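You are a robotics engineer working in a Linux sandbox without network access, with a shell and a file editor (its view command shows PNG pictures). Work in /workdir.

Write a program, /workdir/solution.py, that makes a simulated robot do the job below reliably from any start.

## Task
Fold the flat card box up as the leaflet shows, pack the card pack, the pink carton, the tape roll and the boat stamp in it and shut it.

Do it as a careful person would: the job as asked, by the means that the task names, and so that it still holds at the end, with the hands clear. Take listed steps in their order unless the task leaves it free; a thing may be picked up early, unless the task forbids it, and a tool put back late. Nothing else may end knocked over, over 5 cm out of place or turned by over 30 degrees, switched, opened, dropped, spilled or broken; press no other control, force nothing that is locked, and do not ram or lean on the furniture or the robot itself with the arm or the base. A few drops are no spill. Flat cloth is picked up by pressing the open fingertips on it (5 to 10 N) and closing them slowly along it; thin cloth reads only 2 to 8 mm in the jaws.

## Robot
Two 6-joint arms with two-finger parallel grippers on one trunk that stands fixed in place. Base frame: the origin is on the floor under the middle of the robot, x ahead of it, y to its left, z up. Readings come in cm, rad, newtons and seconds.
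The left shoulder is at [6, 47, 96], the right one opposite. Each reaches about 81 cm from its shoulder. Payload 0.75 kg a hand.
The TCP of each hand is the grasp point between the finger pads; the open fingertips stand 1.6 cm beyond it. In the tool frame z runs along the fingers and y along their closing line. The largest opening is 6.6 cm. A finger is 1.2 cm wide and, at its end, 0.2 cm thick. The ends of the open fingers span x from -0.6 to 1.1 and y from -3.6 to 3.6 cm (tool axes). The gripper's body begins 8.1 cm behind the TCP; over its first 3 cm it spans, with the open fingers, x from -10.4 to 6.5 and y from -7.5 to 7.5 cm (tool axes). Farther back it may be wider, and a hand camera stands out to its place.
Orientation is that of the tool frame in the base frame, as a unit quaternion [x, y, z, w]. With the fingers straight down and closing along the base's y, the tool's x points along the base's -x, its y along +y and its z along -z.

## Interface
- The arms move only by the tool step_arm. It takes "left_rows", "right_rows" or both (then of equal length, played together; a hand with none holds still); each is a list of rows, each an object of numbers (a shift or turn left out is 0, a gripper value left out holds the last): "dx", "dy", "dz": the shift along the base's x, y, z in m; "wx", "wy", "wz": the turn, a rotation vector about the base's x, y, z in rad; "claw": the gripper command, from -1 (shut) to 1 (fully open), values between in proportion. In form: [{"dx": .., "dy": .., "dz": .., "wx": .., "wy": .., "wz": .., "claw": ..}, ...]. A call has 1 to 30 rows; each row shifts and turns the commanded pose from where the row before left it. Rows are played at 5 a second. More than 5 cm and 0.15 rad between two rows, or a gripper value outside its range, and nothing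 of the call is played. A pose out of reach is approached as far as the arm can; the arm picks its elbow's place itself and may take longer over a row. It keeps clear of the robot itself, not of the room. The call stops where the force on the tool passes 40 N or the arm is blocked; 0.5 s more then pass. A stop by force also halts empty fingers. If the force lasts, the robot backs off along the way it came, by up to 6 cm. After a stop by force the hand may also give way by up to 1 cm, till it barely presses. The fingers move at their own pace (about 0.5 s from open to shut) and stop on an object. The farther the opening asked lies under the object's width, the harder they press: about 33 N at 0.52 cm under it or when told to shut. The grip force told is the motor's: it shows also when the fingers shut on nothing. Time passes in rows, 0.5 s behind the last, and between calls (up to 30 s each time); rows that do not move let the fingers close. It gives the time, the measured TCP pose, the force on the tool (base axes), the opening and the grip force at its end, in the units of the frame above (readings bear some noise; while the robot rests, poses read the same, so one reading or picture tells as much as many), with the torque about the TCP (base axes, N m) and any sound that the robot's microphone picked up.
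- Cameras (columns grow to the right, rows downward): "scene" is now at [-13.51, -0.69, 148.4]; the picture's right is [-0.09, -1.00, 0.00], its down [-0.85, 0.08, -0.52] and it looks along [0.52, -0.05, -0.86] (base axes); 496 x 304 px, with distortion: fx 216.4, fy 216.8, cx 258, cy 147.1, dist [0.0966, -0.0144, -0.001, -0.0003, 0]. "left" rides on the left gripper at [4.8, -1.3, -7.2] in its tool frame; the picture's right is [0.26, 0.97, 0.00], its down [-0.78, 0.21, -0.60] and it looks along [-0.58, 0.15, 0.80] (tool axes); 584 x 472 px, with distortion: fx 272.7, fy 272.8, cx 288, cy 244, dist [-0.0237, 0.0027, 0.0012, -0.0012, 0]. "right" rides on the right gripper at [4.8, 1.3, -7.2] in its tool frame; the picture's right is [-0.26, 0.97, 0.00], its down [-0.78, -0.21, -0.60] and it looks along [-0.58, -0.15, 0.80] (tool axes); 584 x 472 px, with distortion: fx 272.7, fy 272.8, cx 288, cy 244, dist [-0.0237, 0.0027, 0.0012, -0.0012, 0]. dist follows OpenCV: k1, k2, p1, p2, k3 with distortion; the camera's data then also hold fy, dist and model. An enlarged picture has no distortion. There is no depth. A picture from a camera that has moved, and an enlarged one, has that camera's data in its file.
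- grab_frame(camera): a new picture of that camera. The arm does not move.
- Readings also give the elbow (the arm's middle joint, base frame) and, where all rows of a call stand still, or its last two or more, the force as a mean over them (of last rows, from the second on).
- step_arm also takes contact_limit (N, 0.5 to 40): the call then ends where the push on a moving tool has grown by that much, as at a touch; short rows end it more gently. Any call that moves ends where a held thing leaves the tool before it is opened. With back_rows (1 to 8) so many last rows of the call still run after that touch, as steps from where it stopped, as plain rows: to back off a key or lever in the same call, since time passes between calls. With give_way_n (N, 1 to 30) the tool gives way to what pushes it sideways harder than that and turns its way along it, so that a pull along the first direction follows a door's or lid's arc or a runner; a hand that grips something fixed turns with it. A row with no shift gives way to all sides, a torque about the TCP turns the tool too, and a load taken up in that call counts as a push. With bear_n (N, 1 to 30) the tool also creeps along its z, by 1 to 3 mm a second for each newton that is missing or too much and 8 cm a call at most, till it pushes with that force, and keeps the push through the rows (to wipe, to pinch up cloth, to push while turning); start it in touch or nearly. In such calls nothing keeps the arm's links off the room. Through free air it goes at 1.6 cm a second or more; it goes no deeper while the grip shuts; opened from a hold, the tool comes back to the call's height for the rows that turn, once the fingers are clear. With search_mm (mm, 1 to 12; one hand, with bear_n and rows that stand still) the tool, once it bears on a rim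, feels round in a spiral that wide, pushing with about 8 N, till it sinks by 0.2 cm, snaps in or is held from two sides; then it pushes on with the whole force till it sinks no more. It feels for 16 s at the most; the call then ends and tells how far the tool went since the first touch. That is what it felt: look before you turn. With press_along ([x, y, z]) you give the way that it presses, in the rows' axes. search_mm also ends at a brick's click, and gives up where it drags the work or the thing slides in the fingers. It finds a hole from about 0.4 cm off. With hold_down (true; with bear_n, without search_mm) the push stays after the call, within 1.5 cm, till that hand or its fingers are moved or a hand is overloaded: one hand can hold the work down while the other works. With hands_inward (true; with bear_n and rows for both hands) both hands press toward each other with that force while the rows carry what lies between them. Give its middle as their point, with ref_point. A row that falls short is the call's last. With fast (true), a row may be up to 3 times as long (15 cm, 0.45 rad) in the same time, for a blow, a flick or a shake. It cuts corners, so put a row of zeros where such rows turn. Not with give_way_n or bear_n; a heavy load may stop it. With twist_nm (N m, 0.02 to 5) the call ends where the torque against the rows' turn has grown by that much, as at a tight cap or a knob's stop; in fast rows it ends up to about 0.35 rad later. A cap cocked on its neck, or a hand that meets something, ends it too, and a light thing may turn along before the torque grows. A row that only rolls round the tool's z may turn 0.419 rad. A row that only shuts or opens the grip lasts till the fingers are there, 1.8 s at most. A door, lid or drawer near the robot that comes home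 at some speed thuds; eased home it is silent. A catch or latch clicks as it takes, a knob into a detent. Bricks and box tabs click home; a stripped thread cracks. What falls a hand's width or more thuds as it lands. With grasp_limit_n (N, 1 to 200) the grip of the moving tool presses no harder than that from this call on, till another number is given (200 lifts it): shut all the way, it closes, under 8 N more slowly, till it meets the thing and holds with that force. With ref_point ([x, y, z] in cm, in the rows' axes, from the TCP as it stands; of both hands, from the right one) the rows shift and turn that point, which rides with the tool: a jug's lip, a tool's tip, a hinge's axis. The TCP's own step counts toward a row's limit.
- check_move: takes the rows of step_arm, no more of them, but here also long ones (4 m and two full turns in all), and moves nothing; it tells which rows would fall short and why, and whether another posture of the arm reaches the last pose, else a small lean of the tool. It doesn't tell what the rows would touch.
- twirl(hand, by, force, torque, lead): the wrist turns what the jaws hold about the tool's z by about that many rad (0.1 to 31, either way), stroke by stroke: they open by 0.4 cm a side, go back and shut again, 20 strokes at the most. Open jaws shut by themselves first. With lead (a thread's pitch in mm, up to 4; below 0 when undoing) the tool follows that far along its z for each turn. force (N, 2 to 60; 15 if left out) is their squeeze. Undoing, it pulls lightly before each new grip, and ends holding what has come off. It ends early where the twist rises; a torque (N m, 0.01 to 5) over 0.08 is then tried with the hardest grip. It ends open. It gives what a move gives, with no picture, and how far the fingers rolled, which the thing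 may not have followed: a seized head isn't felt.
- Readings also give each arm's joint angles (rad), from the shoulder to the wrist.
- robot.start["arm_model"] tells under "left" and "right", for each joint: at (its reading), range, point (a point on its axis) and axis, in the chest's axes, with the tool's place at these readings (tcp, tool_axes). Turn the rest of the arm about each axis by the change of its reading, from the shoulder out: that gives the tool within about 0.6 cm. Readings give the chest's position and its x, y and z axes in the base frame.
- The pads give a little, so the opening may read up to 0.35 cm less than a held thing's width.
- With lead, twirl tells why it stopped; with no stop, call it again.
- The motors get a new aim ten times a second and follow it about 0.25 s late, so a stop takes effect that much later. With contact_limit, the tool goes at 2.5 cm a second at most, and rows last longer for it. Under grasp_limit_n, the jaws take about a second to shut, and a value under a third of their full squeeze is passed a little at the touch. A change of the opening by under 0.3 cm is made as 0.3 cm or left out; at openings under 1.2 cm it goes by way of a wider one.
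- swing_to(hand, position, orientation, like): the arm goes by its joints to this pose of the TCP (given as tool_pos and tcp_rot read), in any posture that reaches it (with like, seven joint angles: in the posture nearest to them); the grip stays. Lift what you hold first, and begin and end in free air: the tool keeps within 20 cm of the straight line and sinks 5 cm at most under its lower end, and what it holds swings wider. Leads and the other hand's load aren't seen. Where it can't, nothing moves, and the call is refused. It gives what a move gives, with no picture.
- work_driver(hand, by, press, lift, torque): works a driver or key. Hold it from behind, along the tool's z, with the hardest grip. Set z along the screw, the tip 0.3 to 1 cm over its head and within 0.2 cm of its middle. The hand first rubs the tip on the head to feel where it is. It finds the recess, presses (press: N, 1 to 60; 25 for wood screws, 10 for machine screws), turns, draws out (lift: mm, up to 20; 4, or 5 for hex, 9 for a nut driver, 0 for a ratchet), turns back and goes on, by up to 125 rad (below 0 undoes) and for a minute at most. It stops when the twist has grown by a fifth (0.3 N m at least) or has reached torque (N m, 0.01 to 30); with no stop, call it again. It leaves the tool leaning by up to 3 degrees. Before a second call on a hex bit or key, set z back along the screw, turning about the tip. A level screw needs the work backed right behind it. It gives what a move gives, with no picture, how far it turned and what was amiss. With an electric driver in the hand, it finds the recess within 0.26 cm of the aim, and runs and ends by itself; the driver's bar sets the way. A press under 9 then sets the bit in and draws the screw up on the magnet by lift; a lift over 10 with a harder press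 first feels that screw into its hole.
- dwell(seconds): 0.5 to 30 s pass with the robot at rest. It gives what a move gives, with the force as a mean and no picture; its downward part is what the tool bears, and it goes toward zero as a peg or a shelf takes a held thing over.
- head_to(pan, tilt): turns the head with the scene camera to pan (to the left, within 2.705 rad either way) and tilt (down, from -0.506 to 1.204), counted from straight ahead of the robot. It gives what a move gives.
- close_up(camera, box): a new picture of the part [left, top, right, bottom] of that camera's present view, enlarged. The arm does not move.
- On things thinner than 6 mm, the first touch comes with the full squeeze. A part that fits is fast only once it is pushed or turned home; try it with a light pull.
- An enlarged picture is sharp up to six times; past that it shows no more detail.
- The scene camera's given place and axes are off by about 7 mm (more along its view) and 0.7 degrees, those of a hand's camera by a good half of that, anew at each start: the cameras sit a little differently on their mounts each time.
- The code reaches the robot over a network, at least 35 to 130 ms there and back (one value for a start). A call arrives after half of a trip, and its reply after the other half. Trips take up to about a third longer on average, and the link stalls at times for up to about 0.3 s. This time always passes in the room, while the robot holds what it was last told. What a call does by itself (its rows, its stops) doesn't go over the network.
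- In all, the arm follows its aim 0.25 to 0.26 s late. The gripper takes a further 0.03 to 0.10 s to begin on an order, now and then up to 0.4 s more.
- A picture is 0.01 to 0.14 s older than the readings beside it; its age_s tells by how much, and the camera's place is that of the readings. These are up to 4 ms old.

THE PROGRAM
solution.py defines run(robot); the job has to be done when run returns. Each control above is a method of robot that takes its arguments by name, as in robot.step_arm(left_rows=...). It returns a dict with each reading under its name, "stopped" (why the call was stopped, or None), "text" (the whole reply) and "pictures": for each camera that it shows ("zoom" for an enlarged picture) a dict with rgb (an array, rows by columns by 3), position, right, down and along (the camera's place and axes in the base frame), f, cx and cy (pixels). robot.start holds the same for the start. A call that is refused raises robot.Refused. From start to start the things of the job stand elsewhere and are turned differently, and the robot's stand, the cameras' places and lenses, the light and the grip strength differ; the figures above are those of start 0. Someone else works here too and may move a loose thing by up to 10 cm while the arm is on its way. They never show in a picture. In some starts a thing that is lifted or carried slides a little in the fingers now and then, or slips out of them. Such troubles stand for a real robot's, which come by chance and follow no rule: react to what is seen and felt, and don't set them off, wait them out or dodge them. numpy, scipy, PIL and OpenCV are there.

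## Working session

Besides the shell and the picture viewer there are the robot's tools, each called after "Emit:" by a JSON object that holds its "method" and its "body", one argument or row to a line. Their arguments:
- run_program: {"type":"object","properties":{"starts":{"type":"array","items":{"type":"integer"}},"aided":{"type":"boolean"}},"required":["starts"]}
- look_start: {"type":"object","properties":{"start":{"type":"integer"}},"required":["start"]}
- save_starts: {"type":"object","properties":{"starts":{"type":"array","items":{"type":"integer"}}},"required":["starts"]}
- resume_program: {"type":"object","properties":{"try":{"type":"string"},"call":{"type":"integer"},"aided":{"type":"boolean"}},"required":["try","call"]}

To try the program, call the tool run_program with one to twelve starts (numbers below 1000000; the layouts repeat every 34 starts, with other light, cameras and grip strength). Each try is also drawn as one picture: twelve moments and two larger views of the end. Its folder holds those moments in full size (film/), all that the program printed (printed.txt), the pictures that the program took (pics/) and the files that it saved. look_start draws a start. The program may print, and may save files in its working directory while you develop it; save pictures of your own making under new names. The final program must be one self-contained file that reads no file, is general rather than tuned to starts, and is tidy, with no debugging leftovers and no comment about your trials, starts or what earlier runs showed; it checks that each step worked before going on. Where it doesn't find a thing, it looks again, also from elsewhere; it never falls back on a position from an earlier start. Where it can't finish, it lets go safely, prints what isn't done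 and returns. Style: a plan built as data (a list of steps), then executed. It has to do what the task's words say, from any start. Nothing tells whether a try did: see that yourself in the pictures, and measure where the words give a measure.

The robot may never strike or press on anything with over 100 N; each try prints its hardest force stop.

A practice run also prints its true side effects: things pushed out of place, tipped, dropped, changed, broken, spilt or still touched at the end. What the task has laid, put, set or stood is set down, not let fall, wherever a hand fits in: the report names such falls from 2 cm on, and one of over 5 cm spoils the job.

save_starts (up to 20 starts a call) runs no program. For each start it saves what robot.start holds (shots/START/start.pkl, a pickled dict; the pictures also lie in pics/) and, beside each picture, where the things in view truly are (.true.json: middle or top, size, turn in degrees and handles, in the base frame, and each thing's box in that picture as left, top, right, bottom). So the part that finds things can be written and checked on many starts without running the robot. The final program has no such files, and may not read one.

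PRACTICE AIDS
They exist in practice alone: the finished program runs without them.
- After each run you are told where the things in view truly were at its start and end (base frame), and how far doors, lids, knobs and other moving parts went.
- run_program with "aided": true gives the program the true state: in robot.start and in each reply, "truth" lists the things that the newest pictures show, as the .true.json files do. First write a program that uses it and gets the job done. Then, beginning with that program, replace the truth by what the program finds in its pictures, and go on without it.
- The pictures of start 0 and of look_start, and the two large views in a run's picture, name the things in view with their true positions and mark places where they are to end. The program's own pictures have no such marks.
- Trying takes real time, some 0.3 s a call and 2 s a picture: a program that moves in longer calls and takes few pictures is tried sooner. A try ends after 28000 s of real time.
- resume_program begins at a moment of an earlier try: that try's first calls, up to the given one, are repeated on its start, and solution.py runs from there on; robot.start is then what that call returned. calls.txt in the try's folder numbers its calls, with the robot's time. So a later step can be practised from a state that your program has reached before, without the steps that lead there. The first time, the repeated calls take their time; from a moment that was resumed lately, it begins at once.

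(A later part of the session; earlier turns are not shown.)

```bash
cd /workdir; cat dev/core.py dev/box.py
```

```text
import cv2
import numpy as np
from scipy.spatial.distance import cdist
from scipy.spatial.transform import Rotation

UP = np.array([0.0, 0.0, 1.0])
TABLE = 74.0                # height of the table top
DECK_X, DECK_Z = 17.5, 82.5  # front edge and top of the robot's own deck
TIP = 1.6                   # the fingertips stand this far beyond the TCP
OPEN = 6.6


class Trouble(Exception):
    """A step could not be done as planned."""


def unit(v):
    v = np.asarray(v, float)
    return v / np.linalg.norm(v)


def turn(vector):
    return cv2.Rodrigues(np.asarray(vector, float))[0]


def rotvec(R):
    return Rotation.from_matrix(R).as_rotvec()


def about(axis, degrees):
    return turn(unit(axis) * np.radians(degrees))


def cross(a, b):
    return np.array([a[1] * b[2] - a[2] * b[1], a[2] * b[0] - a[0] * b[2], a[0] * b[1] - a[1] * b[0]])


def frame(z, y):
    """Tool axes with the fingers along z and the closing line as near to y as may be."""
    z = unit(z)
    y = unit(np.asarray(y, float) - z * np.dot(y, z))
    return np.stack([cross(y, z), y, z], 1)


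class Arm:
    """Closed-form kinematics, elbow up and wrist bent one way only.

    Joints: heading, upper arm's elevation, elbow bend, forearm roll, wrist bend, tool roll.
    `errors` holds the joints' offsets, then the shift and the tilt of the arm's foot.
    """
    LOW = np.array([-3.0, 0.165, 0.12, -3.0, 0.2, -3.0])
    HIGH = np.array([3.0, 2.9, 2.85, 3.0, 2.15, 3.0])
    STIFFNESS = np.array([250, 250, 280, 150, 200, 150])    # N m per rad

    def __init__(self, shoulder, lengths, errors=np.zeros(11)):
        self.upper, self.fore, self.hand = lengths
        self.offsets, self.shoulder, self.foot = errors[:6], shoulder + errors[6:9], turn(np.r_[errors[9:11], 0])

    @staticmethod
    def axes(heading, elevation):
        c, s, ce, se = np.cos(heading), np.sin(heading), np.cos(elevation), np.sin(elevation)
        return np.array([[ce * c, ce * s, se], [-s, c, 0], [-se * c, -se * s, ce]])

    def joints(self, p, R):
        _, y, z = R.T @ self.foot
        a, b, w = self.upper, self.fore, (p - self.shoulder) @ self.foot - z * self.hand
        d, heading, slope = np.linalg.norm(w), np.arctan2(w[1], w[0]), np.arctan2(w[2], np.hypot(w[0], w[1]))
        up, down = np.arccos(np.clip([(a * a + d * d - b * b) / (2 * a * d), (b * b + d * d - a * a) / (2 * b * d)], -1, 1))
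        f, s, n = self.axes(heading, slope - down)
        roll, bend = np.arctan2(z @ s, -z @ n), np.arccos(min(1.0, z @ f))
        pin = s * np.cos(roll) + n * np.sin(roll)
        return np.array([heading, slope + up, up + down, roll, bend, np.arctan2(cross(pin, y) @ z, pin @ y)]) - self.offsets

    def links(self, q):
        """Elbow, wrist, TCP and tool axes."""
        q = q + self.offsets
        elbow = self.shoulder + self.upper * self.foot @ self.axes(q[0], q[1])[0]
        f, s, n = self.axes(q[0], q[1] - q[2]) @ self.foot.T
        z = np.cos(q[4]) * f + np.sin(q[4]) * (s * np.sin(q[3]) - n * np.cos(q[3]))
        pin = s * np.cos(q[3]) + n * np.sin(q[3])
        y = pin * np.cos(q[5]) + cross(z, pin) * np.sin(q[5])
        wrist = elbow + self.fore * f
        return elbow, wrist, wrist + self.hand * z, np.array([cross(y, z), y, z]).T

    def pose(self, q):
        return self.links(q)[2:]

    def give(self, q, force):
        """How far (cm) the command has to lie beyond the fingertips for them to push with this force (N)."""
        def tips(q):
            p, R = self.pose(q)
            return p + TIP * R[:, 2]
        J = np.array([(tips(q + d) - tips(q)) / 0.1 for d in np.eye(6) * 1e-3]).T
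        return 100 * J @ (J.T @ force / self.STIFFNESS)

    def slack(self, q):
        return min((q - self.LOW).min(), (self.HIGH - q).min())

    def balls(self, q, width):
        """Spheres (x, y, z, radius) round the gripper and forearm; the first two are the fingertips."""
        elbow, wrist, p, R = self.links(q)
        half = width / 2
        tool = np.array([(0, s * (half + y), z, r) for y, z, r in
                         ((0.3, 0.8, 0.6), (0.7, -1.2, 1.0), (1.2, -3.6, 1.6), (1.1, -6.3, 1.8)) for s in (-1, 1)]
                        + [(-0.3, y, -9.4, 2.3) for y in (-5.6, -2.8, 0, 2.8, 5.6)]
                        + [(-5, 0, -11, 2.2), (-8.3, 0, -10.6, 2.9), (5, 0, -8.3, 1.9), (6, 0, -11, 2.3),
                           (0, 0, -13, 3), (0, 0, -17, 3)])
        tool[:, :3] = p + tool[:, :3] @ R.T
        return np.vstack([tool] + [np.r_[wrist + (elbow - wrist) * t, 3.5] for t in np.linspace(0, 1, 6)])


def between(way, step, swing):
    """Poses along straight legs through the waypoints (position, axes, opening)."""
    for (p, R, w), (goal, G, w1) in zip(way, way[1:]):
        shift, spin = goal - p, rotvec(G @ R.T)
        n = int(max(1, np.ceil(np.linalg.norm(shift) / step), np.ceil(np.linalg.norm(spin) / swing)))
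        for t in np.arange(1, n + 1) / n:
            yield p + shift * t, turn(spin * t) @ R, w + (w1 - w) * t


class Hand:
    """One arm with its gripper.

    `motors` is the arm as it is read and commanded, `arm` as it truly stands.
    Commands lead the wanted pose by the joints' friction and sag, and by `push` against a resistance.
    """

    def __init__(self, bot, side, model):
        self.bot, self.side = bot, side
        points = np.vstack([model["point"][1::2], model["tcp"]]) + bot.last["chest position"]
        self.build = points[0], np.linalg.norm(np.diff(points, axis=0), axis=1)
        self.motors = self.arm = Arm(*self.build)
        self.errors = np.zeros(17)
        self.sag = np.radians([0, 0.9, -0.5, 0, 0, 0])
        self.band = np.radians([0.15, 0.7, 0.35, 0.2, 0.25, 0.2])
        self.doubt = np.array([np.diag(np.radians([0.3, band]) ** 2) for band in (0.1, 0.25, 0.15, 0.1, 0.1, 0.1)])
        self.restart()
        self.learnt_at = self.q

    def correct(self, errors):
        """Take these errors of the arm (11) and of its camera's mount (6) into account from now on."""
        self.errors, self.arm = errors, Arm(*self.build, errors)
        self.aim = (*self.pose, self.aim[2])

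    def restart(self):
        """Go on from the measured pose after a call that has moved the command by itself."""
        self.aim, self.play, self.push, self.lost = (*self.pose, self.opening), np.zeros(6), np.zeros(6), True
        self.command = self.motors.pose(self.q + self.sag)

    @property
    def reading(self):
        last = self.bot.last
        return np.array(last[self.side + "_tool_pos"], float), Rotation.from_quat(last[self.side + "_tcp_rot"]).as_matrix()

    @property
    def q(self):
        return self.motors.joints(*self.reading)

    @property
    def pose(self):
        return self.arm.pose(self.q)

    @property
    def balls(self):
        return self.arm.balls(self.q, self.opening)

    @property
    def opening(self):
        return self.bot.last[self.side + "_gripper_width"]

    @property
    def grip(self):
        return self.bot.last[self.side + "_finger_force"]

    @property
    def force(self):
        return np.array(self.bot.last[self.side + "_force"], float)

    def rows(self, poses):
        """The rows that lead through these poses; the hand takes it that they will be played."""
        q, (c, C), play, rows = self.arm.joints(*self.aim[:2]), self.command, self.play, []
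        for p, R, width in poses:
            goal = self.arm.joints(p, R)
            if self.arm.slack(goal) < -0.05 or np.abs(goal - q).max() > 1.0:
                raise Trouble(f"the {self.side} arm can't get to {np.round(p)}")
            play, q = np.clip(play + (goal - q) / 0.002, -1, 1), goal
            a, A = self.motors.pose(q + self.band * play + self.sag + self.push)
            d = np.r_[(a - c) / 100, rotvec(A @ C.T)]
            n = int(np.ceil(max(np.linalg.norm(d[:3]) / 0.049, np.linalg.norm(d[3:]) / 0.147, 1e-6)))
            row = dict(zip(("dx", "dy", "dz", "wx", "wy", "wz"), map(float, d / n)))
            rows += [dict(row, claw=float(np.clip(2 * width / OPEN - 1, -1, 1)))] * n
            c, C = a, A
        self.command, self.aim, self.play = (c, C), (p, R, width), play
        return rows

    def play_rows(self, poses, free, **options):
        if free:
            self.push = np.zeros(6)
        rows = self.rows(poses)
        for i in range(0, len(rows), 30):
            stopped = self.bot.call("step_arm", **{self.side + "_rows": rows[i:i + 30]}, **options)["stopped"]
            if stopped:
                self.restart()
                return stopped
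        if free:
            self.learn()
        return None

    def learn(self):
        """Update sag and friction band of each joint from where a move through free air has ended."""
        q = self.q
        if self.lost:
            self.command, self.lost = self.motors.pose(q + self.sag + self.band * self.play), False
        self.doubt[:, 0, 0] += np.radians(0.05 + 1.0 * np.abs(q - self.learnt_at).max()) ** 2
        h = np.c_[np.ones(6), self.play]
        gain = np.einsum("jab,jb->ja", self.doubt, h)
        gain /= (gain * h).sum(1, keepdims=True) + np.radians(0.12) ** 2
        lead = self.motors.joints(*self.command) - q
        self.band = np.clip(self.band + gain[:, 1] * (lead - self.sag - self.band * self.play), 0, np.radians(1.3))
        self.sag = lead - self.band * self.play
        self.doubt -= np.einsum("ja,jb,jbc->jac", gain, h, self.doubt)
        self.aim, self.learnt_at = (*self.pose, self.aim[2]), q

    def move(self, way, step=3.0, swing=0.11, free=False, **options):
        """Straight legs through the waypoints; returns why it was stopped, if it was."""
        return self.play_rows(between([self.aim] + list(way), step, swing), free, **options)


class Bot:
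    def __init__(self, robot, models):
        self.robot, self.last = robot, robot.start
        self.left, self.right = (Hand(self, side, models[side]) for side in ("left", "right"))

    def other(self, hand):
        return self.left if hand is self.right else self.right

    def call(self, name, **arguments):
        reply = getattr(self.robot, name)(**arguments)
        if "left_tool_pos" in reply:
            self.last = reply
        return reply


# ---------------------------------------------------------------- the card box

CARD = 0.28                 # thickness of the card
HALF_U, HALF_V, WALL = 8.65, 6.66, 4.32


def oblong(u0, u1, v0, v1):
    return [(u0, v0), (u1, v0), (u1, v1), (u0, v1)]


def blank():
    """Panels of the flat blank: parent, a point of the crease, outward direction and outline.

    u runs along the front wall to the right, v from the front wall to the lid.
    """
    tab = [(-8.0, -15.85), (-6.35, -15.85), (-6.35, -16.15), (-2.9, -16.15), (-2.9, -15.85)]
    panels = {
        "floor": (None, (0, 0), (0, 0), oblong(-HALF_U, HALF_U, -HALF_V, HALF_V)),
        "front wall": ("floor", (0, -HALF_V), (0, -1), oblong(-8.75, 8.75, -10.96, -HALF_V)),
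        "wall top": ("front wall", (0, -10.96), (0, -1), oblong(-8.3, 8.3, -11.64, -10.96)),
        "inner wall": ("wall top", (0, -11.64), (0, -1),
                       [(-8.3, -11.64)] + tab + [(-u, v) for u, v in tab[::-1]] + [(8.3, -11.64)]),
        "back wall": ("floor", (0, HALF_V), (0, 1), oblong(-HALF_U, HALF_U, HALF_V, 10.98)),
        "lid": ("back wall", (0, 10.98), (0, 1), oblong(-8.21, 8.21, 10.98, 23.25)),
        "lid flap": ("lid", (0, 23.25), (0, 1), [(-7.75, 23.25), (7.75, 23.25), (6.55, 26.7), (-6.55, 26.7)]),
    }
    right = {
        "side": ("floor", (HALF_U, 0), (1, 0), oblong(HALF_U, 12.98, -6.31, 6.31)),
        "front ear": ("side", (10.85, -6.31), (0, -1),
                      [(8.93, -6.31), (8.93, -12), (11.8, -12), (12.78, -10), (12.78, -6.31)]),
        "back ear": ("side", (10.85, 6.31), (0, 1),
                     [(8.93, 6.31), (12.78, 6.31), (12.78, 9.4), (11.8, 11.35), (8.93, 11.35)]),
        "lid wing": ("lid", (8.21, 17.1), (1, 0), [(8.21, 11.6), (8.9, 11.8), (9.6, 12.3), (10.3, 13.05), (11.0, 14.2),
                                                   (11.7, 15.5), (11.7, 21.3), (8.21, 22.6)]),
    }
    for hand, sign in (("right", 1), ("left", -1)):
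        for name, (parent, crease, out, outline) in right.items():
            panels[f"{hand} {name}"] = (f"{hand} side" if parent == "side" else parent, (sign * crease[0], crease[1]),
                                        (sign * out[0], out[1]), [(sign * u, v) for u, v in outline][::sign])
    return {name: (parent, np.r_[crease, 0.0], np.r_[out, 0.0], np.c_[outline, np.zeros(len(outline))])
            for name, (parent, crease, out, outline) in panels.items()}


PANELS = blank()
CREASES = [name for name in PANELS if name != "floor"]


def spread(outline, step):
    """Points over a panel and along its rim."""
    low, high = outline.min(0), outline.max(0)
    grid = [(u, v) for u in np.arange(low[0] + step / 2, high[0], step) for v in np.arange(low[1] + step / 2, high[1], step)]
    inner = [(u, v, 0) for u, v in grid if cv2.pointPolygonTest(outline[:, :2].astype(np.float32), (u, v), False) > 0]
    rim = [a + (b - a) * t for a, b in zip(outline, np.roll(outline, -1, 0))
           for t in np.arange(0, 1, step / max(step, np.linalg.norm(b - a)))]
    return np.array(inner + rim)


DOTS = {name: spread(panel[3], 1.5) for name, panel in PANELS.items()}


class Box:
    """Where the floor's middle is, how its axes lie, and the angle of each crease in degrees."""

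    def __init__(self, middle, axes, angles=None):
        self.middle, self.axes = np.array(middle, float), np.array(axes, float)
        self.angles = dict(dict.fromkeys(CREASES, 0.0), **(angles or {}))

    @property
    def yaw(self):
        return np.degrees(np.arctan2(self.axes[1, 0], self.axes[0, 0]))

    def folded(self, angles):
        return Box(self.middle, self.axes, dict(self.angles, **angles))

    def place(self, name):
        """Rotation and shift that take a panel's points from the flat blank to the room."""
        parent, crease, out, _ = PANELS[name]
        if parent is None:
            return self.axes, self.middle
        R, t = self.place(parent)
        F = about(cross(out, UP), self.angles[name])
        return R @ F, t + R @ (crease - F @ crease)

    def point(self, name, u, v, w=0.0):
        R, t = self.place(name)
        return R @ (u, v, w) + t

    def hinge(self, name):
        """The crease's middle, the way the panel would point unfolded, and the way it folds to."""
        parent, crease, out, _ = PANELS[name]
        R, t = self.place(parent)
        return R @ crease + t, R @ out, R[:, 2]

    def dots(self, names=PANELS):
        return np.vstack([DOTS[name] @ R.T + t for name in names for R, t in [self.place(name)]])
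```

```bash
cd /workdir; cat dev/plan.py dev/moves.py
```

```text
# ---------------------------------------------------------------- choosing and reaching poses

FINGERS = 8                 # the first spheres of an arm are those of its fingers
ALONG, INWARD = unit([1, -1, 0]), unit([1, 1, 0])


def leaning(closing, lean=(0, 0, 0)):
    """Tool axes: fingers down, then the wrist leant along `lean`, whose length is in degrees."""
    R, degrees = frame(-UP, closing), np.linalg.norm(lean)
    return about(cross(UP, lean), degrees) @ R if degrees > 1e-6 else R


def at(point, R, width=0.0, finger=0):
    """The pose that has the fingertips' middle, or with finger = 1 or -1 that fingertip, at the point."""
    return point - R @ (0, finger * width / 2, TIP), R, width


def shifted(pose, shift):
    return pose[0] + shift, pose[1], pose[2]


def gap_to_dots(balls, dots):
    return cdist(balls[:, :3], dots).min(1) - balls[:, 3]


def crowding(balls, others):
    gaps = cdist(balls[:, :3], others[:, :3]) - balls[:, 3:] - others[:, 3]
    return max(0.0, 1 - (gaps.min() - 1.0) / 3.0)


class Keep:
    """Points of the box to keep off: all of them with the gripper's body, those that stand up with the fingers too.

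    The fingers may touch the panels named in `worked`.
    """

    def __init__(self, boxes, worked=()):
        self.body = np.vstack([box.dots() for box in boxes])
        rest = np.vstack([box.dots([name]) for box in boxes for name in PANELS if name not in worked] + [UP * 500])
        self.fingers = rest[rest[:, 2] > TABLE + 2.2]


def strain(hand, pose, keep, aloft=False):
    """How cramped a pose is (0 is free, 1 touches the room, the box or a joint's end), and the arm's spheres."""
    bot = hand.bot
    q = hand.arm.joints(*pose[:2])
    balls = hand.arm.balls(q, pose[2])
    x, z, r = balls[:, 0], balls[:, 2], balls[:, 3]
    body = slice(0 if aloft else FINGERS, None)
    beside = np.maximum(0, bot.table_edge - balls[:, :3] @ INWARD)
    gaps = [(hand.arm.slack(q), 0.3),
            ((np.hypot(np.maximum(0, x - DECK_X), np.maximum(0, z - DECK_Z)) - r).min() - 1.0, 2.5),
            ((np.hypot(beside, np.maximum(0, z - TABLE)) - r)[body].min() - 0.3, 1.5),
            (gap_to_dots(balls[body], bot.things).min() - 0.5, 2.0),
            (gap_to_dots(balls[body], keep.body).min(), 1.5),
            (gap_to_dots(balls[:FINGERS], keep.fingers).min(), 1.2)]
    hand.why = int(np.argmax([1 - gap / wanted for gap, wanted in gaps]))
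    return max(max(0.0, 1 - gap / wanted) for gap, wanted in gaps), balls


def rate(hand, make, settings, keep):
    """The workable settings of a stroke, best first: (cost, setting, spheres swept).

    `settings` holds pairs of an extra cost and the arguments with which `make` gives the stroke's poses.
    """
    rated, why = [], [0] * 7
    for extra, setting in settings:
        worst, swept, q0 = 0.0, [], None
        for pose in make(*setting):
            q = hand.arm.joints(*pose[:2])
            cramped, balls = strain(hand, pose, keep)
            worst, q0 = max(worst, cramped, 0 if q0 is None else np.abs(q - q0).max() - 1.2), q
            swept.append(balls)
            if worst >= 1:
                why[hand.why if cramped >= 1 else 6] += 1
                break
        else:
            rated.append((extra + worst ** 2, setting, np.vstack(swept)))
    if not rated: log('   none fits', hand.side, why)
    return sorted(rated, key=lambda r: r[0])


def best_pair(firsts, seconds, what):
    """The settings for two hands that cost least together and keep the hands apart."""
    best, least = None, np.inf
    for a in firsts:
        for b in seconds:
            if a[0] + b[0] >= least:
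                break
            crowded = crowding(a[2], b[2])
            if crowded < 1 and a[0] + b[0] + crowded ** 2 < least:
                best, least, parts = (a[1], b[1]), a[0] + b[0] + crowded ** 2, (a[0], b[0], crowded)
    if best is None:
        raise Trouble(f"there is no room to {what}")
    log('   chose', what, np.array(parts), best)
    return best


def choose(hand, make, settings, keep, what):
    """The best setting of a stroke while the other hand stays where it is."""
    return best_pair(rate(hand, make, settings, keep), [(0, None, hand.bot.other(hand).balls)], what)[0]


def travel(hand, goal, box):
    """Through free air to the goal, by the shortest of a few routes that keeps clear."""
    arm, width = hand.arm, goal[2]
    q0, q1 = arm.joints(*hand.aim[:2]), arm.joints(*goal[:2])

    def raised(q, by):
        return q + by * np.array([0, 1, -0.3, 0, 0, 0])

    def drawn_in(q):
        return np.r_[q[0], 1.7, 2.0, 0, 1.25, (q0[5] + q1[5]) / 2]

    routes = [[]] + [[raised(q0, by), raised(q1, by)] for by in (0.1, 0.2, 0.35)]
    routes += [[raised(q0, by), drawn_in(q0), drawn_in(q1), raised(q1, by)] for by in (0.1, 0.3)]
    if abs(q1[0] - q0[0]) > 0.9:
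        routes = routes[-2:]
    best, least = None, np.inf
    others, keep = hand.bot.other(hand).balls, Keep([box])

    def cramped(pose):
        own, balls = strain(hand, pose, keep, aloft=True)
        return max(own, crowding(balls, others))

    floor = max(0.3, *(cramped((*arm.pose(q), width)) for q in (q0, q1)))
    for route in routes:
        stops, poses = [q0] + route + [q1], []
        for a, b in zip(stops, stops[1:]):
            n = int(max(1, np.abs(b - a) @ [1, 0.7, 0.7, 0.7, 0.7, 0.7] / 0.13, abs(b[0] - a[0]) / 0.07))
            poses += [(*arm.pose(a + (b - a) * t), width) for t in np.arange(1, n + 1) / n]
        worst = max(map(cramped, poses))
        if worst < least:
            best, least = poses, worst
        if worst <= floor + 0.1:
            break
    if least > max(1.0, floor + 0.1):
        raise Trouble(f"the {hand.side} hand finds no free way")
    if hand.play_rows(best, True):
        raise Trouble(f"the {hand.side} hand met something on its way")


def heading(degrees):
    return np.array([np.cos(np.radians(degrees)), np.sin(np.radians(degrees)), 0])


def leeway(bot, box):
    """How far (cm) the box is from the deck, from the other things, and from tipping off the table."""
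    dots = box.dots()
    raised = dots[dots[:, 2] > TABLE + 2.6]
    return min(raised[:, 0].min(initial=99) - DECK_X - 0.3, cdist(dots, bot.things).min() - 0.5,
               box.middle @ INWARD - bot.table_edge - 4)


def fitted_in(bot, box):
    """The box shifted as little as will give it room."""
    shifts = sorted((np.array([x, y, 0.0]) for x in range(-5, 6) for y in range(-5, 8)), key=np.linalg.norm)
    best, least = None, np.inf
    for shift in shifts:
        if np.linalg.norm(shift) >= least:
            break
        moved = Box(box.middle + shift, box.axes, box.angles)
        cost = np.linalg.norm(shift) + 8 * max(0, 1.0 - leeway(bot, moved))
        if cost < least:
            best, least = moved, cost
    return best


def passage(bot, box, middle, yaw):
    """States of the box on a clear way over the table to that place."""
    count = int(max(abs(yaw - box.yaw) / 12, np.linalg.norm(middle - box.middle) / 4)) + 1
    return [box] + [fitted_in(bot, Box(box.middle + (middle - box.middle) * t, about(UP, box.yaw + (yaw - box.yaw) * t), box.angles))
                    for t in np.arange(1, count + 1) / count]


# ---------------------------------------------------------------- plain moves

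PARK = {"left": np.array([30.0, 42.0, 100.0]), "right": np.array([34.0, -30.0, 100.0])}
STILL = [{"dx": 0.0}]


def natural(hand, point, spin=0.0):
    """Tool axes that lean toward the shoulder only as far as the reach needs."""
    back = (hand.arm.shoulder - point) * (1, 1, 0)
    lean = np.clip((np.linalg.norm(back) - 55) * 2.6, 0, 45)
    return leaning(about(UP, spin) @ cross(back, UP), unit(back) * lean)


def park(hand, box):
    place = PARK[hand.side]
    if np.linalg.norm(hand.pose[0] - place) > 4:
        travel(hand, (place, natural(hand, place), OPEN), box)


def lead(hand, way, step=0.8, free=False):
    """Follow the poses; where the opening changes much, the hand waits for its fingers."""
    poses, width = [], hand.aim[2]
    for pose in way:
        poses += [pose] * (3 if abs(pose[2] - width) > 1.4 else 1)
        width = pose[2]
    if hand.move(poses, step, 0.08, free):
        raise Trouble(f"the {hand.side} hand was stopped")


def urge(hand, way, most=0.07):
    """Follow the poses against a resistance: the command runs ahead by what the hand falls short."""
    for pose in way:
        for _ in range(3):
            lead(hand, [pose])
            hand.push = np.clip(hand.push + 0.8 * (hand.arm.joints(*pose[:2]) - hand.q), -most, most)
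            if np.linalg.norm(hand.pose[0] - pose[0]) < 0.45:
                break


def urge_both(bot, lefts, rights, most=0.07):
    """As `urge`, for the two hands at once."""
    for goals in zip(lefts, rights):
        goals = dict(zip((bot.left, bot.right), goals))
        for _ in range(3):
            rows = {hand.side + "_rows": hand.rows(between([hand.aim, goal], 0.6, 0.06)) for hand, goal in goals.items()}
            count = max(map(len, rows.values()))
            if bot.call("step_arm", **{key: part + STILL * (count - len(part)) for key, part in rows.items()})["stopped"]:
                for hand in goals:
                    hand.restart()
                raise Trouble("the hands were stopped")
            for hand, goal in goals.items():
                hand.push = np.clip(hand.push + 0.8 * (hand.arm.joints(*goal[:2]) - hand.q), -most, most)
            if all(np.linalg.norm(hand.pose[0] - goal[0]) < 0.3 for hand, goal in goals.items()):
                break


def ease(hand):
    """Take the push out of the command."""
    hand.push, hand.aim = np.zeros(6), (*hand.pose, hand.aim[2])


def settle(hand, pose):
    for _ in range(4):
        lead(hand, [pose], 1.0, True)
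        if np.linalg.norm(hand.pose[0] - pose[0]) < 0.15:
            break


def hover(hand, pose, box, height=6.0):
    travel(hand, shifted(pose, UP * height), box)


def alight(hand, pose):
    lead(hand, [shifted(pose, UP * 2)], 3.0, True)
    settle(hand, pose)


def bear(hand, newtons, direction=-UP, **options):
    """Creep on till the fingertips push that hard in this direction."""
    beyond = hand.arm.give(hand.q, direction * (newtons + 3))
    hand.bot.call("step_arm", **{hand.side + "_rows": STILL * 10}, bear_n=newtons, press_along=unit(beyond).tolist(), **options)
    hand.restart()
    hand.command = (hand.command[0] + beyond, hand.command[1])


def pin(hand, pose, newtons=14):
    """From above the pose, set the fingertips down and keep them pushing."""
    alight(hand, shifted(pose, UP * 0.6))
    bear(hand, newtons, hold_down=True)


def rise(hand, by=7.0):
    p, R = hand.pose
    lead(hand, [(p + unit(UP - R[:, 2]) * d, R, hand.aim[2]) for d in (0.1, 0.5, 1.2, by)], 3.0, True)


def knead(hand, way):
    """Follow the poses one by one while the jaws work on card that gives way under them."""
    for pose in way:
        for _ in range(3):
            stopped = hand.move([pose, pose], 1.0, 0.08)
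            if not stopped:
                break
            if "held thing" not in stopped:
                raise Trouble(f"the {hand.side} hand was stopped")
```

```bash
cd /workdir; cat dev/fold.py dev/steps.py
```

```text
# ---------------------------------------------------------------- strokes: the poses of a hand, given the box

def grip_pose(box, name, along, reach, width, skew, flip, off=0.0):
    """Jaws about a panel, the tips `reach` from its crease and `off` to its outer side."""
    c, out, normal = box.hinge(name)
    axis = cross(out, normal)
    F = about(axis, box.angles[name])
    R = F @ about(normal, skew) @ frame(-out, normal * flip)
    return at(c + axis * along + F @ (out * reach - normal * off), R, width)


def backed(pose, by):
    return shifted(pose, -by * pose[1][:, 2])


def pin_stroke(box, name):
    def make(u, v, tilt, toward, spin):
        return [at(box.point(name, u, v, CARD / 2), leaning(heading(spin), heading(toward) * tilt))]
    return make


def pin_settings(spots):
    leans = [(0, 0)] + [(tilt, toward) for tilt in (15, 30) for toward in range(0, 360, 45)]
    return [(cost + tilt / 150, (u, v, tilt, toward, spin))
            for cost, u, v in spots for tilt, toward in leans for spin in range(0, 360, 45)]


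def skews(limit, step=10):
    return [(abs(skew) / 100, (skew, flip)) for skew in range(-limit, limit + 1, step) for flip in (1, -1)]


def start_stroke(box):
    """Take the overhanging right front ear in the jaws and turn the right side up by it."""
    def make(skew, flip):
        def pose(angle, width, off=0.0):
            return grip_pose(box.folded({"right side": angle}), "right side", 9.0, 1.6, width, skew, flip, off)
        return [backed(pose(45, 6, 2), 4), pose(45, 6, 2), pose(45, 2.5, 0.6), pose(45, 0)] + \
               [pose(angle, 0) for angle in (60, 75, 90, 100, 85, 70, 52)] + [pose(52, 3), backed(pose(52, 3), 5)]
    return make


def wall_stroke(name, along, boxes, reach=2.0):
    """Take a wall in the jaws, lead it through these states of the box and let go."""
    def make(skew, flip):
        def pose(box, width):
            low = np.clip((75 - box.angles[name]) / 25, 0, 1)
            return grip_pose(box, name, along, reach, width, skew, flip, -0.33 if name == "front wall" else -0.22 * low * width)
        return [backed(pose(boxes[0], 3), 4), pose(boxes[0], 3)] + [pose(box, 0) for box in boxes] + \
               [pose(boxes[-1], 2), backed(pose(boxes[-1], 2), 5)]
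    return make


def hinged(box, name, by):
    """The box with that panel left where it is and all the rest turned up about its crease."""
    c, out, normal = box.hinge(name)
    F = about(cross(out, normal), -by)
    return Box(c + F @ (box.middle - c), F @ box.axes, dict(box.angles, **{name: box.angles[name] + by}))


def press_stroke(box, name, length):
    """One finger pad pushes a raised panel over, and its tip lays it flat."""
    c, out, normal = box.hinge(name)
    axis, start = cross(out, normal), box.angles[name] - 8

    def make(along, first, last, skew, flip):
        def pose(angle):
            lean = np.interp(angle, [45, 110], [first, last])
            L, F = about(axis, -lean), about(axis, angle)
            way = L @ -normal if angle < 90 - lean else F @ -out
            edge = c + axis * along + F @ (out * length - normal * CARD / 2)
            point = edge + way * min(np.interp(angle, [40, 70], [1.3, 0.9]), (edge[2] - TABLE - 0.45) / max(0.1, -way[2]))
            return at(point, L @ about(out, skew) @ frame(-normal, out * flip), 4.0, flip)
        poses = [pose(angle) for angle in np.linspace(start, 136, int((136 - start) / 12) + 2)]
        return [shifted(poses[0], out * 1.2)] + poses
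    return make


def ear_stroke(box, name):
    """One fingertip drags an ear round, low down so that the side wall stays up; then the jaws pinch the two together."""
    crease, out = PANELS[name][1:3]
    inward, out, up = box.axes @ (-np.sign(crease[0]), 0, 0), box.axes @ out, box.axes[:, 2]
    foot, radius = box.point("floor", np.sign(crease[0]) * HALF_U, crease[1]), 4.4 if "front" in name else 3.9

    spin = cross(out, inward)

    def make(skew, last, flip):
        def pose(angle):
            late, F = np.interp(angle, [45, 100], [0, 1]), about(spin, np.clip(angle, -50, 25))
            R = leaning(inward * flip, (1 - late) * F @ (skew * out - 23 * inward) + late * (skew * out - last * inward))
            point = foot + radius * about(spin, angle) @ out + up * np.interp(angle, [0, 90], [1.1, 1.5])
            return at(point, R, np.interp(angle, [45, 85], [0, 6]), flip)
        first = min(box.angles[name], 100) - 28
        poses = [pose(angle) for angle in np.linspace(first, 130, int((130 - first) / 15) + 2)]
        return poses + [at(foot - out * 3.0 + inward * 0.3 + up * 1.6, poses[-1][1], width) for width in (3.5, 0.0)]
    return make


FRONT = ("front wall", "wall top", "inner wall")
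ROLL = [(-3, 0, 0), (10, 5, 3), (25, 12, 6), (42, 20, 10), (62, 22, 10), (80, 22, 8), (91, 26, 10), (92, 38, 14), (91, 50, 20),
        (84, 58, 30), (80, 64, 42), (81, 70, 52), (83, 75, 62), (86, 79, 72), (88, 82, 81)]


def roll_stroke(box):
    """One finger lifts the front wall and rolls its inner part over; then the jaws pinch the two together."""
    U, V, W = box.axes.T

    def make(u, first, last, skew, flip):
        def pose(angles):
            total, bent = sum(angles), box.folded(dict(zip(FRONT, angles)))
            lean = np.interp(total, [30, 120, 190], [first, last, 0])
            R = about(U, lean) @ about(V, skew) @ frame(-W, V * flip)
            point = bent.point("inner wall", u, -15.85, -CARD / 2)
            point += 1.8 * R[:, 2] if total < 90 - lean else np.interp(total, [100, 150], [1.3, 0.8]) * bent.place("inner wall")[0][:, 1]
            return at(point, R, np.interp(total, [120, 170, 200, 220, 237, 251], [0, 5.8, 5.8, 4.2, 3.0, 2.1]), flip)
        poses = [pose(angles) for angles in ROLL]
        return [shifted(poses[0], -V * 3)] + poses + [at(box.point("floor", u, -6.3, 1.0), poses[-1][1], 0.0)]
    return make


def tipped(box, by):
    """The box tipped forward over the foot of its front wall."""
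    F, foot = about(box.axes[:, 0], by), box.point("floor", 0, -HALF_V)
    return Box(foot + F @ (box.middle - foot), F @ box.axes, box.angles)


def lift_stroke(box):
    """Take the raised lid's end in the jaws and stand the back wall up by it."""
    def make(along, skew, flip):
        def pose(angle, width):
            return grip_pose(box.folded({"back wall": angle, "lid": 0}), "lid", along, 10.8, width, skew, flip)
        return [backed(pose(38, 5.5), 9), pose(38, 5.5)] + [pose(angle, 0) for angle in (42, 60, 75, 88, 99, 80, 65, 50)] + \
               [pose(50, 3), backed(pose(50, 3), 7)]
    return make


def bend_stroke(box, name, last):
    """Take a wing or the flap of the lid in the jaws, turn it about its crease and let it spring back."""
    def make(along, skew, flip, lid):
        def pose(angle, width):
            back = box.angles["back wall"] + lid * np.clip(angle / last, 0, 1)
            return grip_pose(box.folded({name: angle, "back wall": back}), name, along, 1.8, width, skew, flip)
        first, rest = box.angles[name], 0.565 * last - 2
        return [backed(pose(first, 4), 6), pose(first, 4)] + [pose(angle, 0) for angle in np.linspace(first, last, 8)] + \
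               [pose(angle, 0) for angle in np.linspace(last, rest, 4)[1:]] + [pose(rest, 2), backed(pose(rest, 2), 6)]
    return make


def pinch_stroke(box, name):
    """One finger lies behind the lid, the other on the rim of a wing or the flap: shutting, they crease it sharply."""
    def make(along, skew, flip, behind, upright):
        lift = max(0, upright - box.angles["back wall"] - box.angles["lid"])

        def pose(angle, wider, raised=1.0):
            c, out, normal = box.folded({key: box.angles[key] + raised * lift / 2 for key in ("back wall", "lid")}).hinge(name)
            axis = cross(out, normal)
            back = c + axis * along - out * behind - normal * CARD / 2
            span = c + axis * along + about(axis, angle) @ (out * 3.45 - normal * CARD / 2) - back
            tilt = np.degrees(np.arctan2(span @ out, span @ normal)) - 8 * np.cos(np.radians(skew))
            F = about(axis, -max(0, tilt - (1 - raised) * lift * (name == "lid flap")))
            R, width = F @ about(normal, skew) @ frame(-out, normal * flip), np.clip(span @ F @ normal + wider, 0, OPEN)
            return at(back - F @ normal * max(0, wider) / 2 * (1 - raised * (lift > 0)), R, width, -flip)
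        first = box.angles[name]
        last = pose(175, -1)
        return [backed(pose(first, 1.4, 0), 6), pose(first, 1.4, 0), pose(first, 1.0, 0.5), pose(first, 0.6)] + \
               [pose(angle, -0.3) for angle in np.linspace(first + 5, 160, 9)] + [last, last, pose(130, 1, 0.5), backed(pose(130, 1, 0.5), 6)]
    return make


TUCK = [(63, 60), (64, 76), (65, 92), (66, 104), (68, 112), (72, 112), (76, 110)]


def shut_stroke(box):
    """The shut fingers push the lid up and over. Then the jaws open: one finger stays on the lid, one backs the back wall."""
    U, V, W = box.axes.T
    back, lid = box.angles["back wall"], box.angles["lid"]

    def make(u, skew, flip):
        def axes(lean):
            return about(U, -lean) @ frame(-W, V * flip) @ about((0, 1, 0), skew)

        def push(back, lid, off=0.0):
            total = back + lid
            bent, v = box.folded({"back wall": back, "lid": lid}), 10.98 + np.interp(total, [70, 110], [10.3, 7.5])
            point = bent.point("lid", u, v, -np.interp(total, [45, 75], [1.3, 0.2]) - off)
            return at(point, axes(np.interp(total, [110, 150], [50, 15])))

        def straddle(lid, behind=CARD / 2, below=0.9):
            slope = np.radians(90 - lid)
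            lean = slope + np.arcsin((CARD / 2 - behind * np.sin(slope) + below * np.cos(slope)) / OPEN)
            return at(box.point("floor", u, HALF_V + behind, WALL - below), axes(np.degrees(lean)), OPEN, flip)

        totals = [total for total in range(50, 151, 10) if total > back + lid + 4]
        backs = np.interp(totals, [back + lid, 115, 130], [back, 80, 90])
        first = push(back, lid, 1.2)
        return [backed(first, 6), first] + [push(b, total - b) for b, total in zip(backs, totals)] + \
               [straddle(62, 0.9, -1.5), straddle(62, 1.0, 0.7)] + [straddle(lid) for lid, _ in TUCK + [(80, 0), (86, 0)]]
    return make


def tuck_stroke(box):
    """The fingertips first bear on the front wall's top, then push the flap in behind it."""
    U, V, W = box.axes.T

    def make(u, lean, skew, flip):
        R = about(U, lean) @ about(V, skew) @ frame(-W, V * flip)

        def pose(lid, flap, off=0.0):
            bent = box.folded({"back wall": 90, "lid": lid, "lid flap": max(flap, box.angles["lid flap"])})
            return at(bent.point("lid flap", u, 25.5, -CARD / 2 - 0.1 - off), R)
        hold = at(box.point("floor", u, -6.25, WALL + CARD / 2), R, 1.2, flip)
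        return [hold, backed(hold, 5), pose(*TUCK[0], 1.5)] + [pose(*angles) for angles in TUCK]
    return make


# ---------------------------------------------------------------- the steps

def slide(bot, goal, yaw):
    """Both hands bear on the blank and draw it over the table."""
    hands, down = (bot.left, bot.right), dict(bear_n=6, press_along=[0, 0, -1])
    spots = {bot.left: ((-2, 16), 0), bot.right: ((4, 0), 120)}
    box = look(bot)
    for attempt in range(4):
        log('slide', brief(box))
        if np.linalg.norm(box.middle - goal) < 1.0 and abs(box.yaw - yaw) < 3:
            break
        ways = {}
        for hand, (spot, spin) in spots.items():
            path = [box.middle + (goal - box.middle) * t + about(UP, box.yaw + (yaw - box.yaw) * t) @ (*spot, CARD / 2)
                    for t in np.linspace(0, 1, 15)]
            ways[hand] = [at(point, natural(hand, point, spin)) for point in path]
        if attempt == 0:
            for hand in hands:
                hover(hand, ways[hand][0], box)
                alight(hand, shifted(ways[hand][0], UP * 0.6))
            bot.call("step_arm", left_rows=STILL * 8, right_rows=STILL * 8, **down)
        rows = {}
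        for hand in hands:
            hand.restart()
            off = hand.pose[0] - ways[hand][0][0]
            rows[hand] = hand.rows([shifted(pose, off) for pose in ways[hand][1:]])
        count = max(map(len, rows.values()))
        bot.call("step_arm", **{hand.side + "_rows": r + STILL * (count - len(r)) for hand, r in rows.items()}, **down)
        for hand in hands:
            hand.restart()
        box = see(bot)
    for hand in hands:
        rise(hand)


def pinned(hand, make, settings, keep, box, panel, spots, what, pin_keep=None):
    """Choose a stroke and a hold for the other hand, set the hold, and bring the hand to the stroke's start."""
    holder, hold = hand.bot.other(hand), pin_stroke(box, panel)
    setting, spot = best_pair(rate(hand, make, settings, keep),
                              rate(holder, hold, pin_settings(spots), pin_keep or Keep([box])), what)
    way = make(*setting)
    hover(hand, way[0], box)
    hover(holder, hold(*spot)[0], box)
    pin(holder, hold(*spot)[0])
    alight(hand, way[0])
    return setting, way


def start_side(bot):
    box = look(bot)
    _, way = pinned(bot.right, start_stroke(box), skews(30), Keep([box], PANELS), box, "floor", [(0, -2, 4), (0, 2, 5), (0.02, -6, 4)],
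                    "lift the right side")
    lead(bot.right, way[1:])
    rise(bot.right)
    rise(bot.left)


def carry(bot, hand, name, goal, yaw, along=-1):
    box = look(bot)
    make = wall_stroke(name, along, passage(bot, box, goal, yaw))
    way = make(*choose(hand, make, skews(40), Keep([box], PANELS), "move the box"))
    hover(hand, way[0], box)
    alight(hand, way[0])
    lead(hand, way[1:])
    rise(hand)


def start_left_side(bot):
    box = look(bot)
    angle = box.angles["right side"]
    up = [hinged(box, "left side", a).folded({"right side": angle - a * 0.2}) for a in (0, 10, 20, 30, 40, 47, 53, 45, 37, 29)]
    down = [hinged(box, "left side", a) for a in (20, 10, 0)]
    setting, way = pinned(bot.right, wall_stroke("right side", -1.5, up + down), skews(40), Keep([box], PANELS), box, "left side",
                          [(0, -11, v) for v in (0, 4, -4)], "lift the left side", Keep(up[:8:2]))
    lead(bot.right, way[1:2 + len(up)], 1.5)
    shot(bot)
    rise(bot.left)
    lead(bot.right, way[2 + len(up):], 1.5)
    rise(bot.right)


def press_side(bot, hand, name):
    box = look(bot)
    sign = 1 if "left" in name else -1
    settings = [(abs(skew) / 100 + abs(last - 20) / 200 + abs(first - 25) / 200 + abs(along) / 100, (along, first, last, skew, flip))
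                for along in (-3, 0, 3) for first in (15, 30) for last in (10, 25) for skew in range(-30, 31, 15) for flip in (1, -1)]
    _, way = pinned(hand, press_stroke(box, name, 4.33), settings, Keep([box], PANELS), box, "floor",
                    [(0, sign * 3, v) for v in (-4, 0, 4)], "fold the " + name)
    out = box.hinge(name)[1]
    urge(hand, way[1:])
    bear(hand, 22, unit(-UP - 0.4 * out))
    shot(bot)
    p, R = hand.pose
    lead(hand, [(p + UP * z + out * x, R, 4.0) for x, z in ((1, 3), (3, 5), (3, 9))], 2.0, True)
    rise(bot.other(hand))


def ear_spots(name):
    u, v = (-1 if "right" in name else 1), (1 if "front" in name else -1)
    return [(0, u * a, v * b) for a, b in ((4, 3), (0, 3), (4, -2))] + [(0.05, u * a, v * b) for a, b in ((5, 10), (0, 10), (5, 14))]


EAR_SETTINGS = [(abs(skew) / 100 + abs(last) / 100, (skew, last, flip))
                for skew in range(-30, 31, 10) for last in (-10, 0, 10) for flip in (1, -1)]


def fold_ear(bot, hand, name):
    box = look(bot)
    _, way = pinned(hand, ear_stroke(box, name), EAR_SETTINGS, Keep([box], (name, PANELS[name][0])), box, "floor", ear_spots(name), "fold the " + name)
    urge(hand, way[1:-2], 0.03)
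    ease(hand)
    lead(hand, way[-2:])
    shot(bot)
    p, R, _ = way[-1]
    lead(hand, [(p, R, 2.0), (p + UP * 5, R, 2.0)], 1.5)
    rise(hand, 3)
    rise(bot.other(hand))


ROLL_SETTINGS = [(abs(skew) / 100 + abs(u) / 100 + abs(first - 30) / 200, (u, first, last, skew, flip))
                 for u in (0, 2) for first in (20, 30) for last in (0, 15) for skew in range(-30, 31, 10) for flip in (1, -1)]
ROLL_SPOTS = [(abs(v) / 30, u, v) for u in (-4, 0, 4) for v in (0, 2, 3.5)]


def roll_front(bot, hand):
    box = look(bot)
    _, way = pinned(hand, roll_stroke(box), ROLL_SETTINGS, Keep([box], FRONT), box, "floor", ROLL_SPOTS, "roll the front wall")
    urge(hand, way[1:-1], 0.04)
    shot(bot)
    ease(hand)
    lead(hand, way[-1:])
    shot(bot)
    p, R, _ = way[-1]
    lead(hand, [(p, R, 2.5), (p + UP * 5, R, 2.5)], 1.5)
    rise(hand, 3)
    rise(bot.other(hand))


FLOOR_SPOTS = [(abs(v - 2) / 40, u, v) for u in (-3, 0, 3) for v in (-2, 0, 2, 4)]
LIFT_SETTINGS = [(abs(skew) / 100 + abs(along) / 50, (along, skew, flip)) for along in (-3, 0, 3) for skew in range(-45, 46, 15) for flip in (1, -1)]


def bend_settings(name):
    if "wing" in name:
        sign = 1 if "right" in name else -1
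        return [(abs(skew - 65) / 100 + abs(lid) / 100, (-1.7 * sign, skew * sign, flip, lid))
                for skew in (45, 55, 65, 75) for flip in (1, -1) for lid in (0, 20)]
    return [(abs(skew) / 200 + abs(lid) / 100, (along, skew, flip, lid))
            for along in (-3, 0, 3) for skew in range(-60, 61, 15) for flip in (1, -1) for lid in (0, -20)]


def in_air(bot, hand, box, make, settings, keep, what, pin_keep=None):
    holder, hold = bot.other(hand), pin_stroke(box, "floor")
    setting, spot = best_pair(rate(hand, make, settings, keep), rate(holder, hold, pin_settings(FLOOR_SPOTS), pin_keep or Keep([box])), what)
    way = make(*setting)
    travel(hand, backed(way[0], 2), box)
    hover(holder, hold(*spot)[0], box)
    pin(holder, hold(*spot)[0])
    settle(hand, way[0])
    lead(hand, way[1:3], 1.2)
    knead(hand, way[3:-2])
    shot(bot)
    lead(hand, way[-2:], 1.2)
    rise(hand, 3)
    rise(holder)


def raise_back(bot):
    """One hand tips the tray so that the other can take the lid's end."""
    box = look(bot)
    tip, lift = wall_stroke("front wall", 0, [box, tipped(box, 10), tipped(box, 21), tipped(box, 10), box]), lift_stroke(box)
    keep = Keep([box], PANELS)
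    held, lifted = best_pair(rate(bot.right, tip, skews(40), keep), rate(bot.left, lift, LIFT_SETTINGS, keep), "raise the back wall")
    hold, way = tip(*held), lift(*lifted)
    travel(bot.left, backed(way[0], 2), box)
    hover(bot.right, hold[0], box)
    alight(bot.right, hold[0])
    lead(bot.right, hold[1:5])
    shot(bot)
    lead(bot.left, way[:2], 1.5)
    lead(bot.right, hold[5:7])
    lead(bot.left, way[2:7], 1.5)
    shot(bot)
    lead(bot.left, way[7:], 1.5)
    lead(bot.right, hold[7:])
    rise(bot.right)


def bend(bot, hand, name, last):
    box = look(bot)
    in_air(bot, hand, box, bend_stroke(box, name, last), bend_settings(name), Keep([box], PANELS), "fold the " + name)


def pinch_settings(name):
    if "wing" in name:
        sign = 1 if "right" in name else -1
        return [(abs(skew - 80) / 100, (-1.7 * sign, skew * sign, flip, 3.2, 0)) for skew in (60, 70, 80, 90) for flip in (1, -1)]
    return [(abs(skew) / 200 + (upright - 70) / 100, (along, skew, flip, 3.6, upright))
            for along in (-3, 0, 3) for skew in range(-45, 46, 15) for flip in (1, -1) for upright in (70, 80, 90)]


def crease(bot, hand, name):
    box = look(bot)
    in_air(bot, hand, box, pinch_stroke(box, name), pinch_settings(name), Keep([box], PANELS), "crease the " + name)


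SHUT_SETTINGS = [(abs(skew) / 100 + abs(u) / 50, (u, skew, flip)) for u in (-2, 0) for skew in range(-30, 31, 15) for flip in (1, -1)]
TUCK_SETTINGS = [(abs(skew) / 100 + abs(lean - 45) / 100 + abs(u) / 50, (u, lean, skew, flip))
                 for u in (0, 2) for lean in (35, 45) for skew in range(-30, 31, 15) for flip in (1, -1)]


def shut(bot):
    box = look(bot)
    left, right = bot.left, bot.right
    push, tuck = shut_stroke(box), tuck_stroke(box)
    pushed, tucked = best_pair(rate(left, push, SHUT_SETTINGS, Keep([box.folded({"back wall": 0, "lid": 0})], PANELS)),
                               rate(right, tuck, TUCK_SETTINGS, Keep([box, box.folded({"back wall": 90, "lid": 50})], PANELS)), "shut the lid")
    way, front = push(*pushed), tuck(*tucked)
    travel(left, way[0], box)
    hover(right, front[0], box)
    pin(right, front[0], 15)
    settle(left, way[0])
    first = -len(TUCK) - 2
    lead(left, way[1:first + 1], 1.2)
    shot(bot)
    p, R = right.pose
    lead(right, [backed((p, R, 1.2), d) for d in (0.2, 1, 5)], 3.0, True)
    settle(right, front[2])
    urge_both(bot, way[first:-2], front[3:])
    shot(bot)
    urge(left, way[-2:-1])
    ease(right)
    lead(right, [backed(right.aim, 1), backed(right.aim, 6)], 2.0, True)
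    urge(left, way[-1:])
    shot(bot)
    ease(left)
    rise(left)
```

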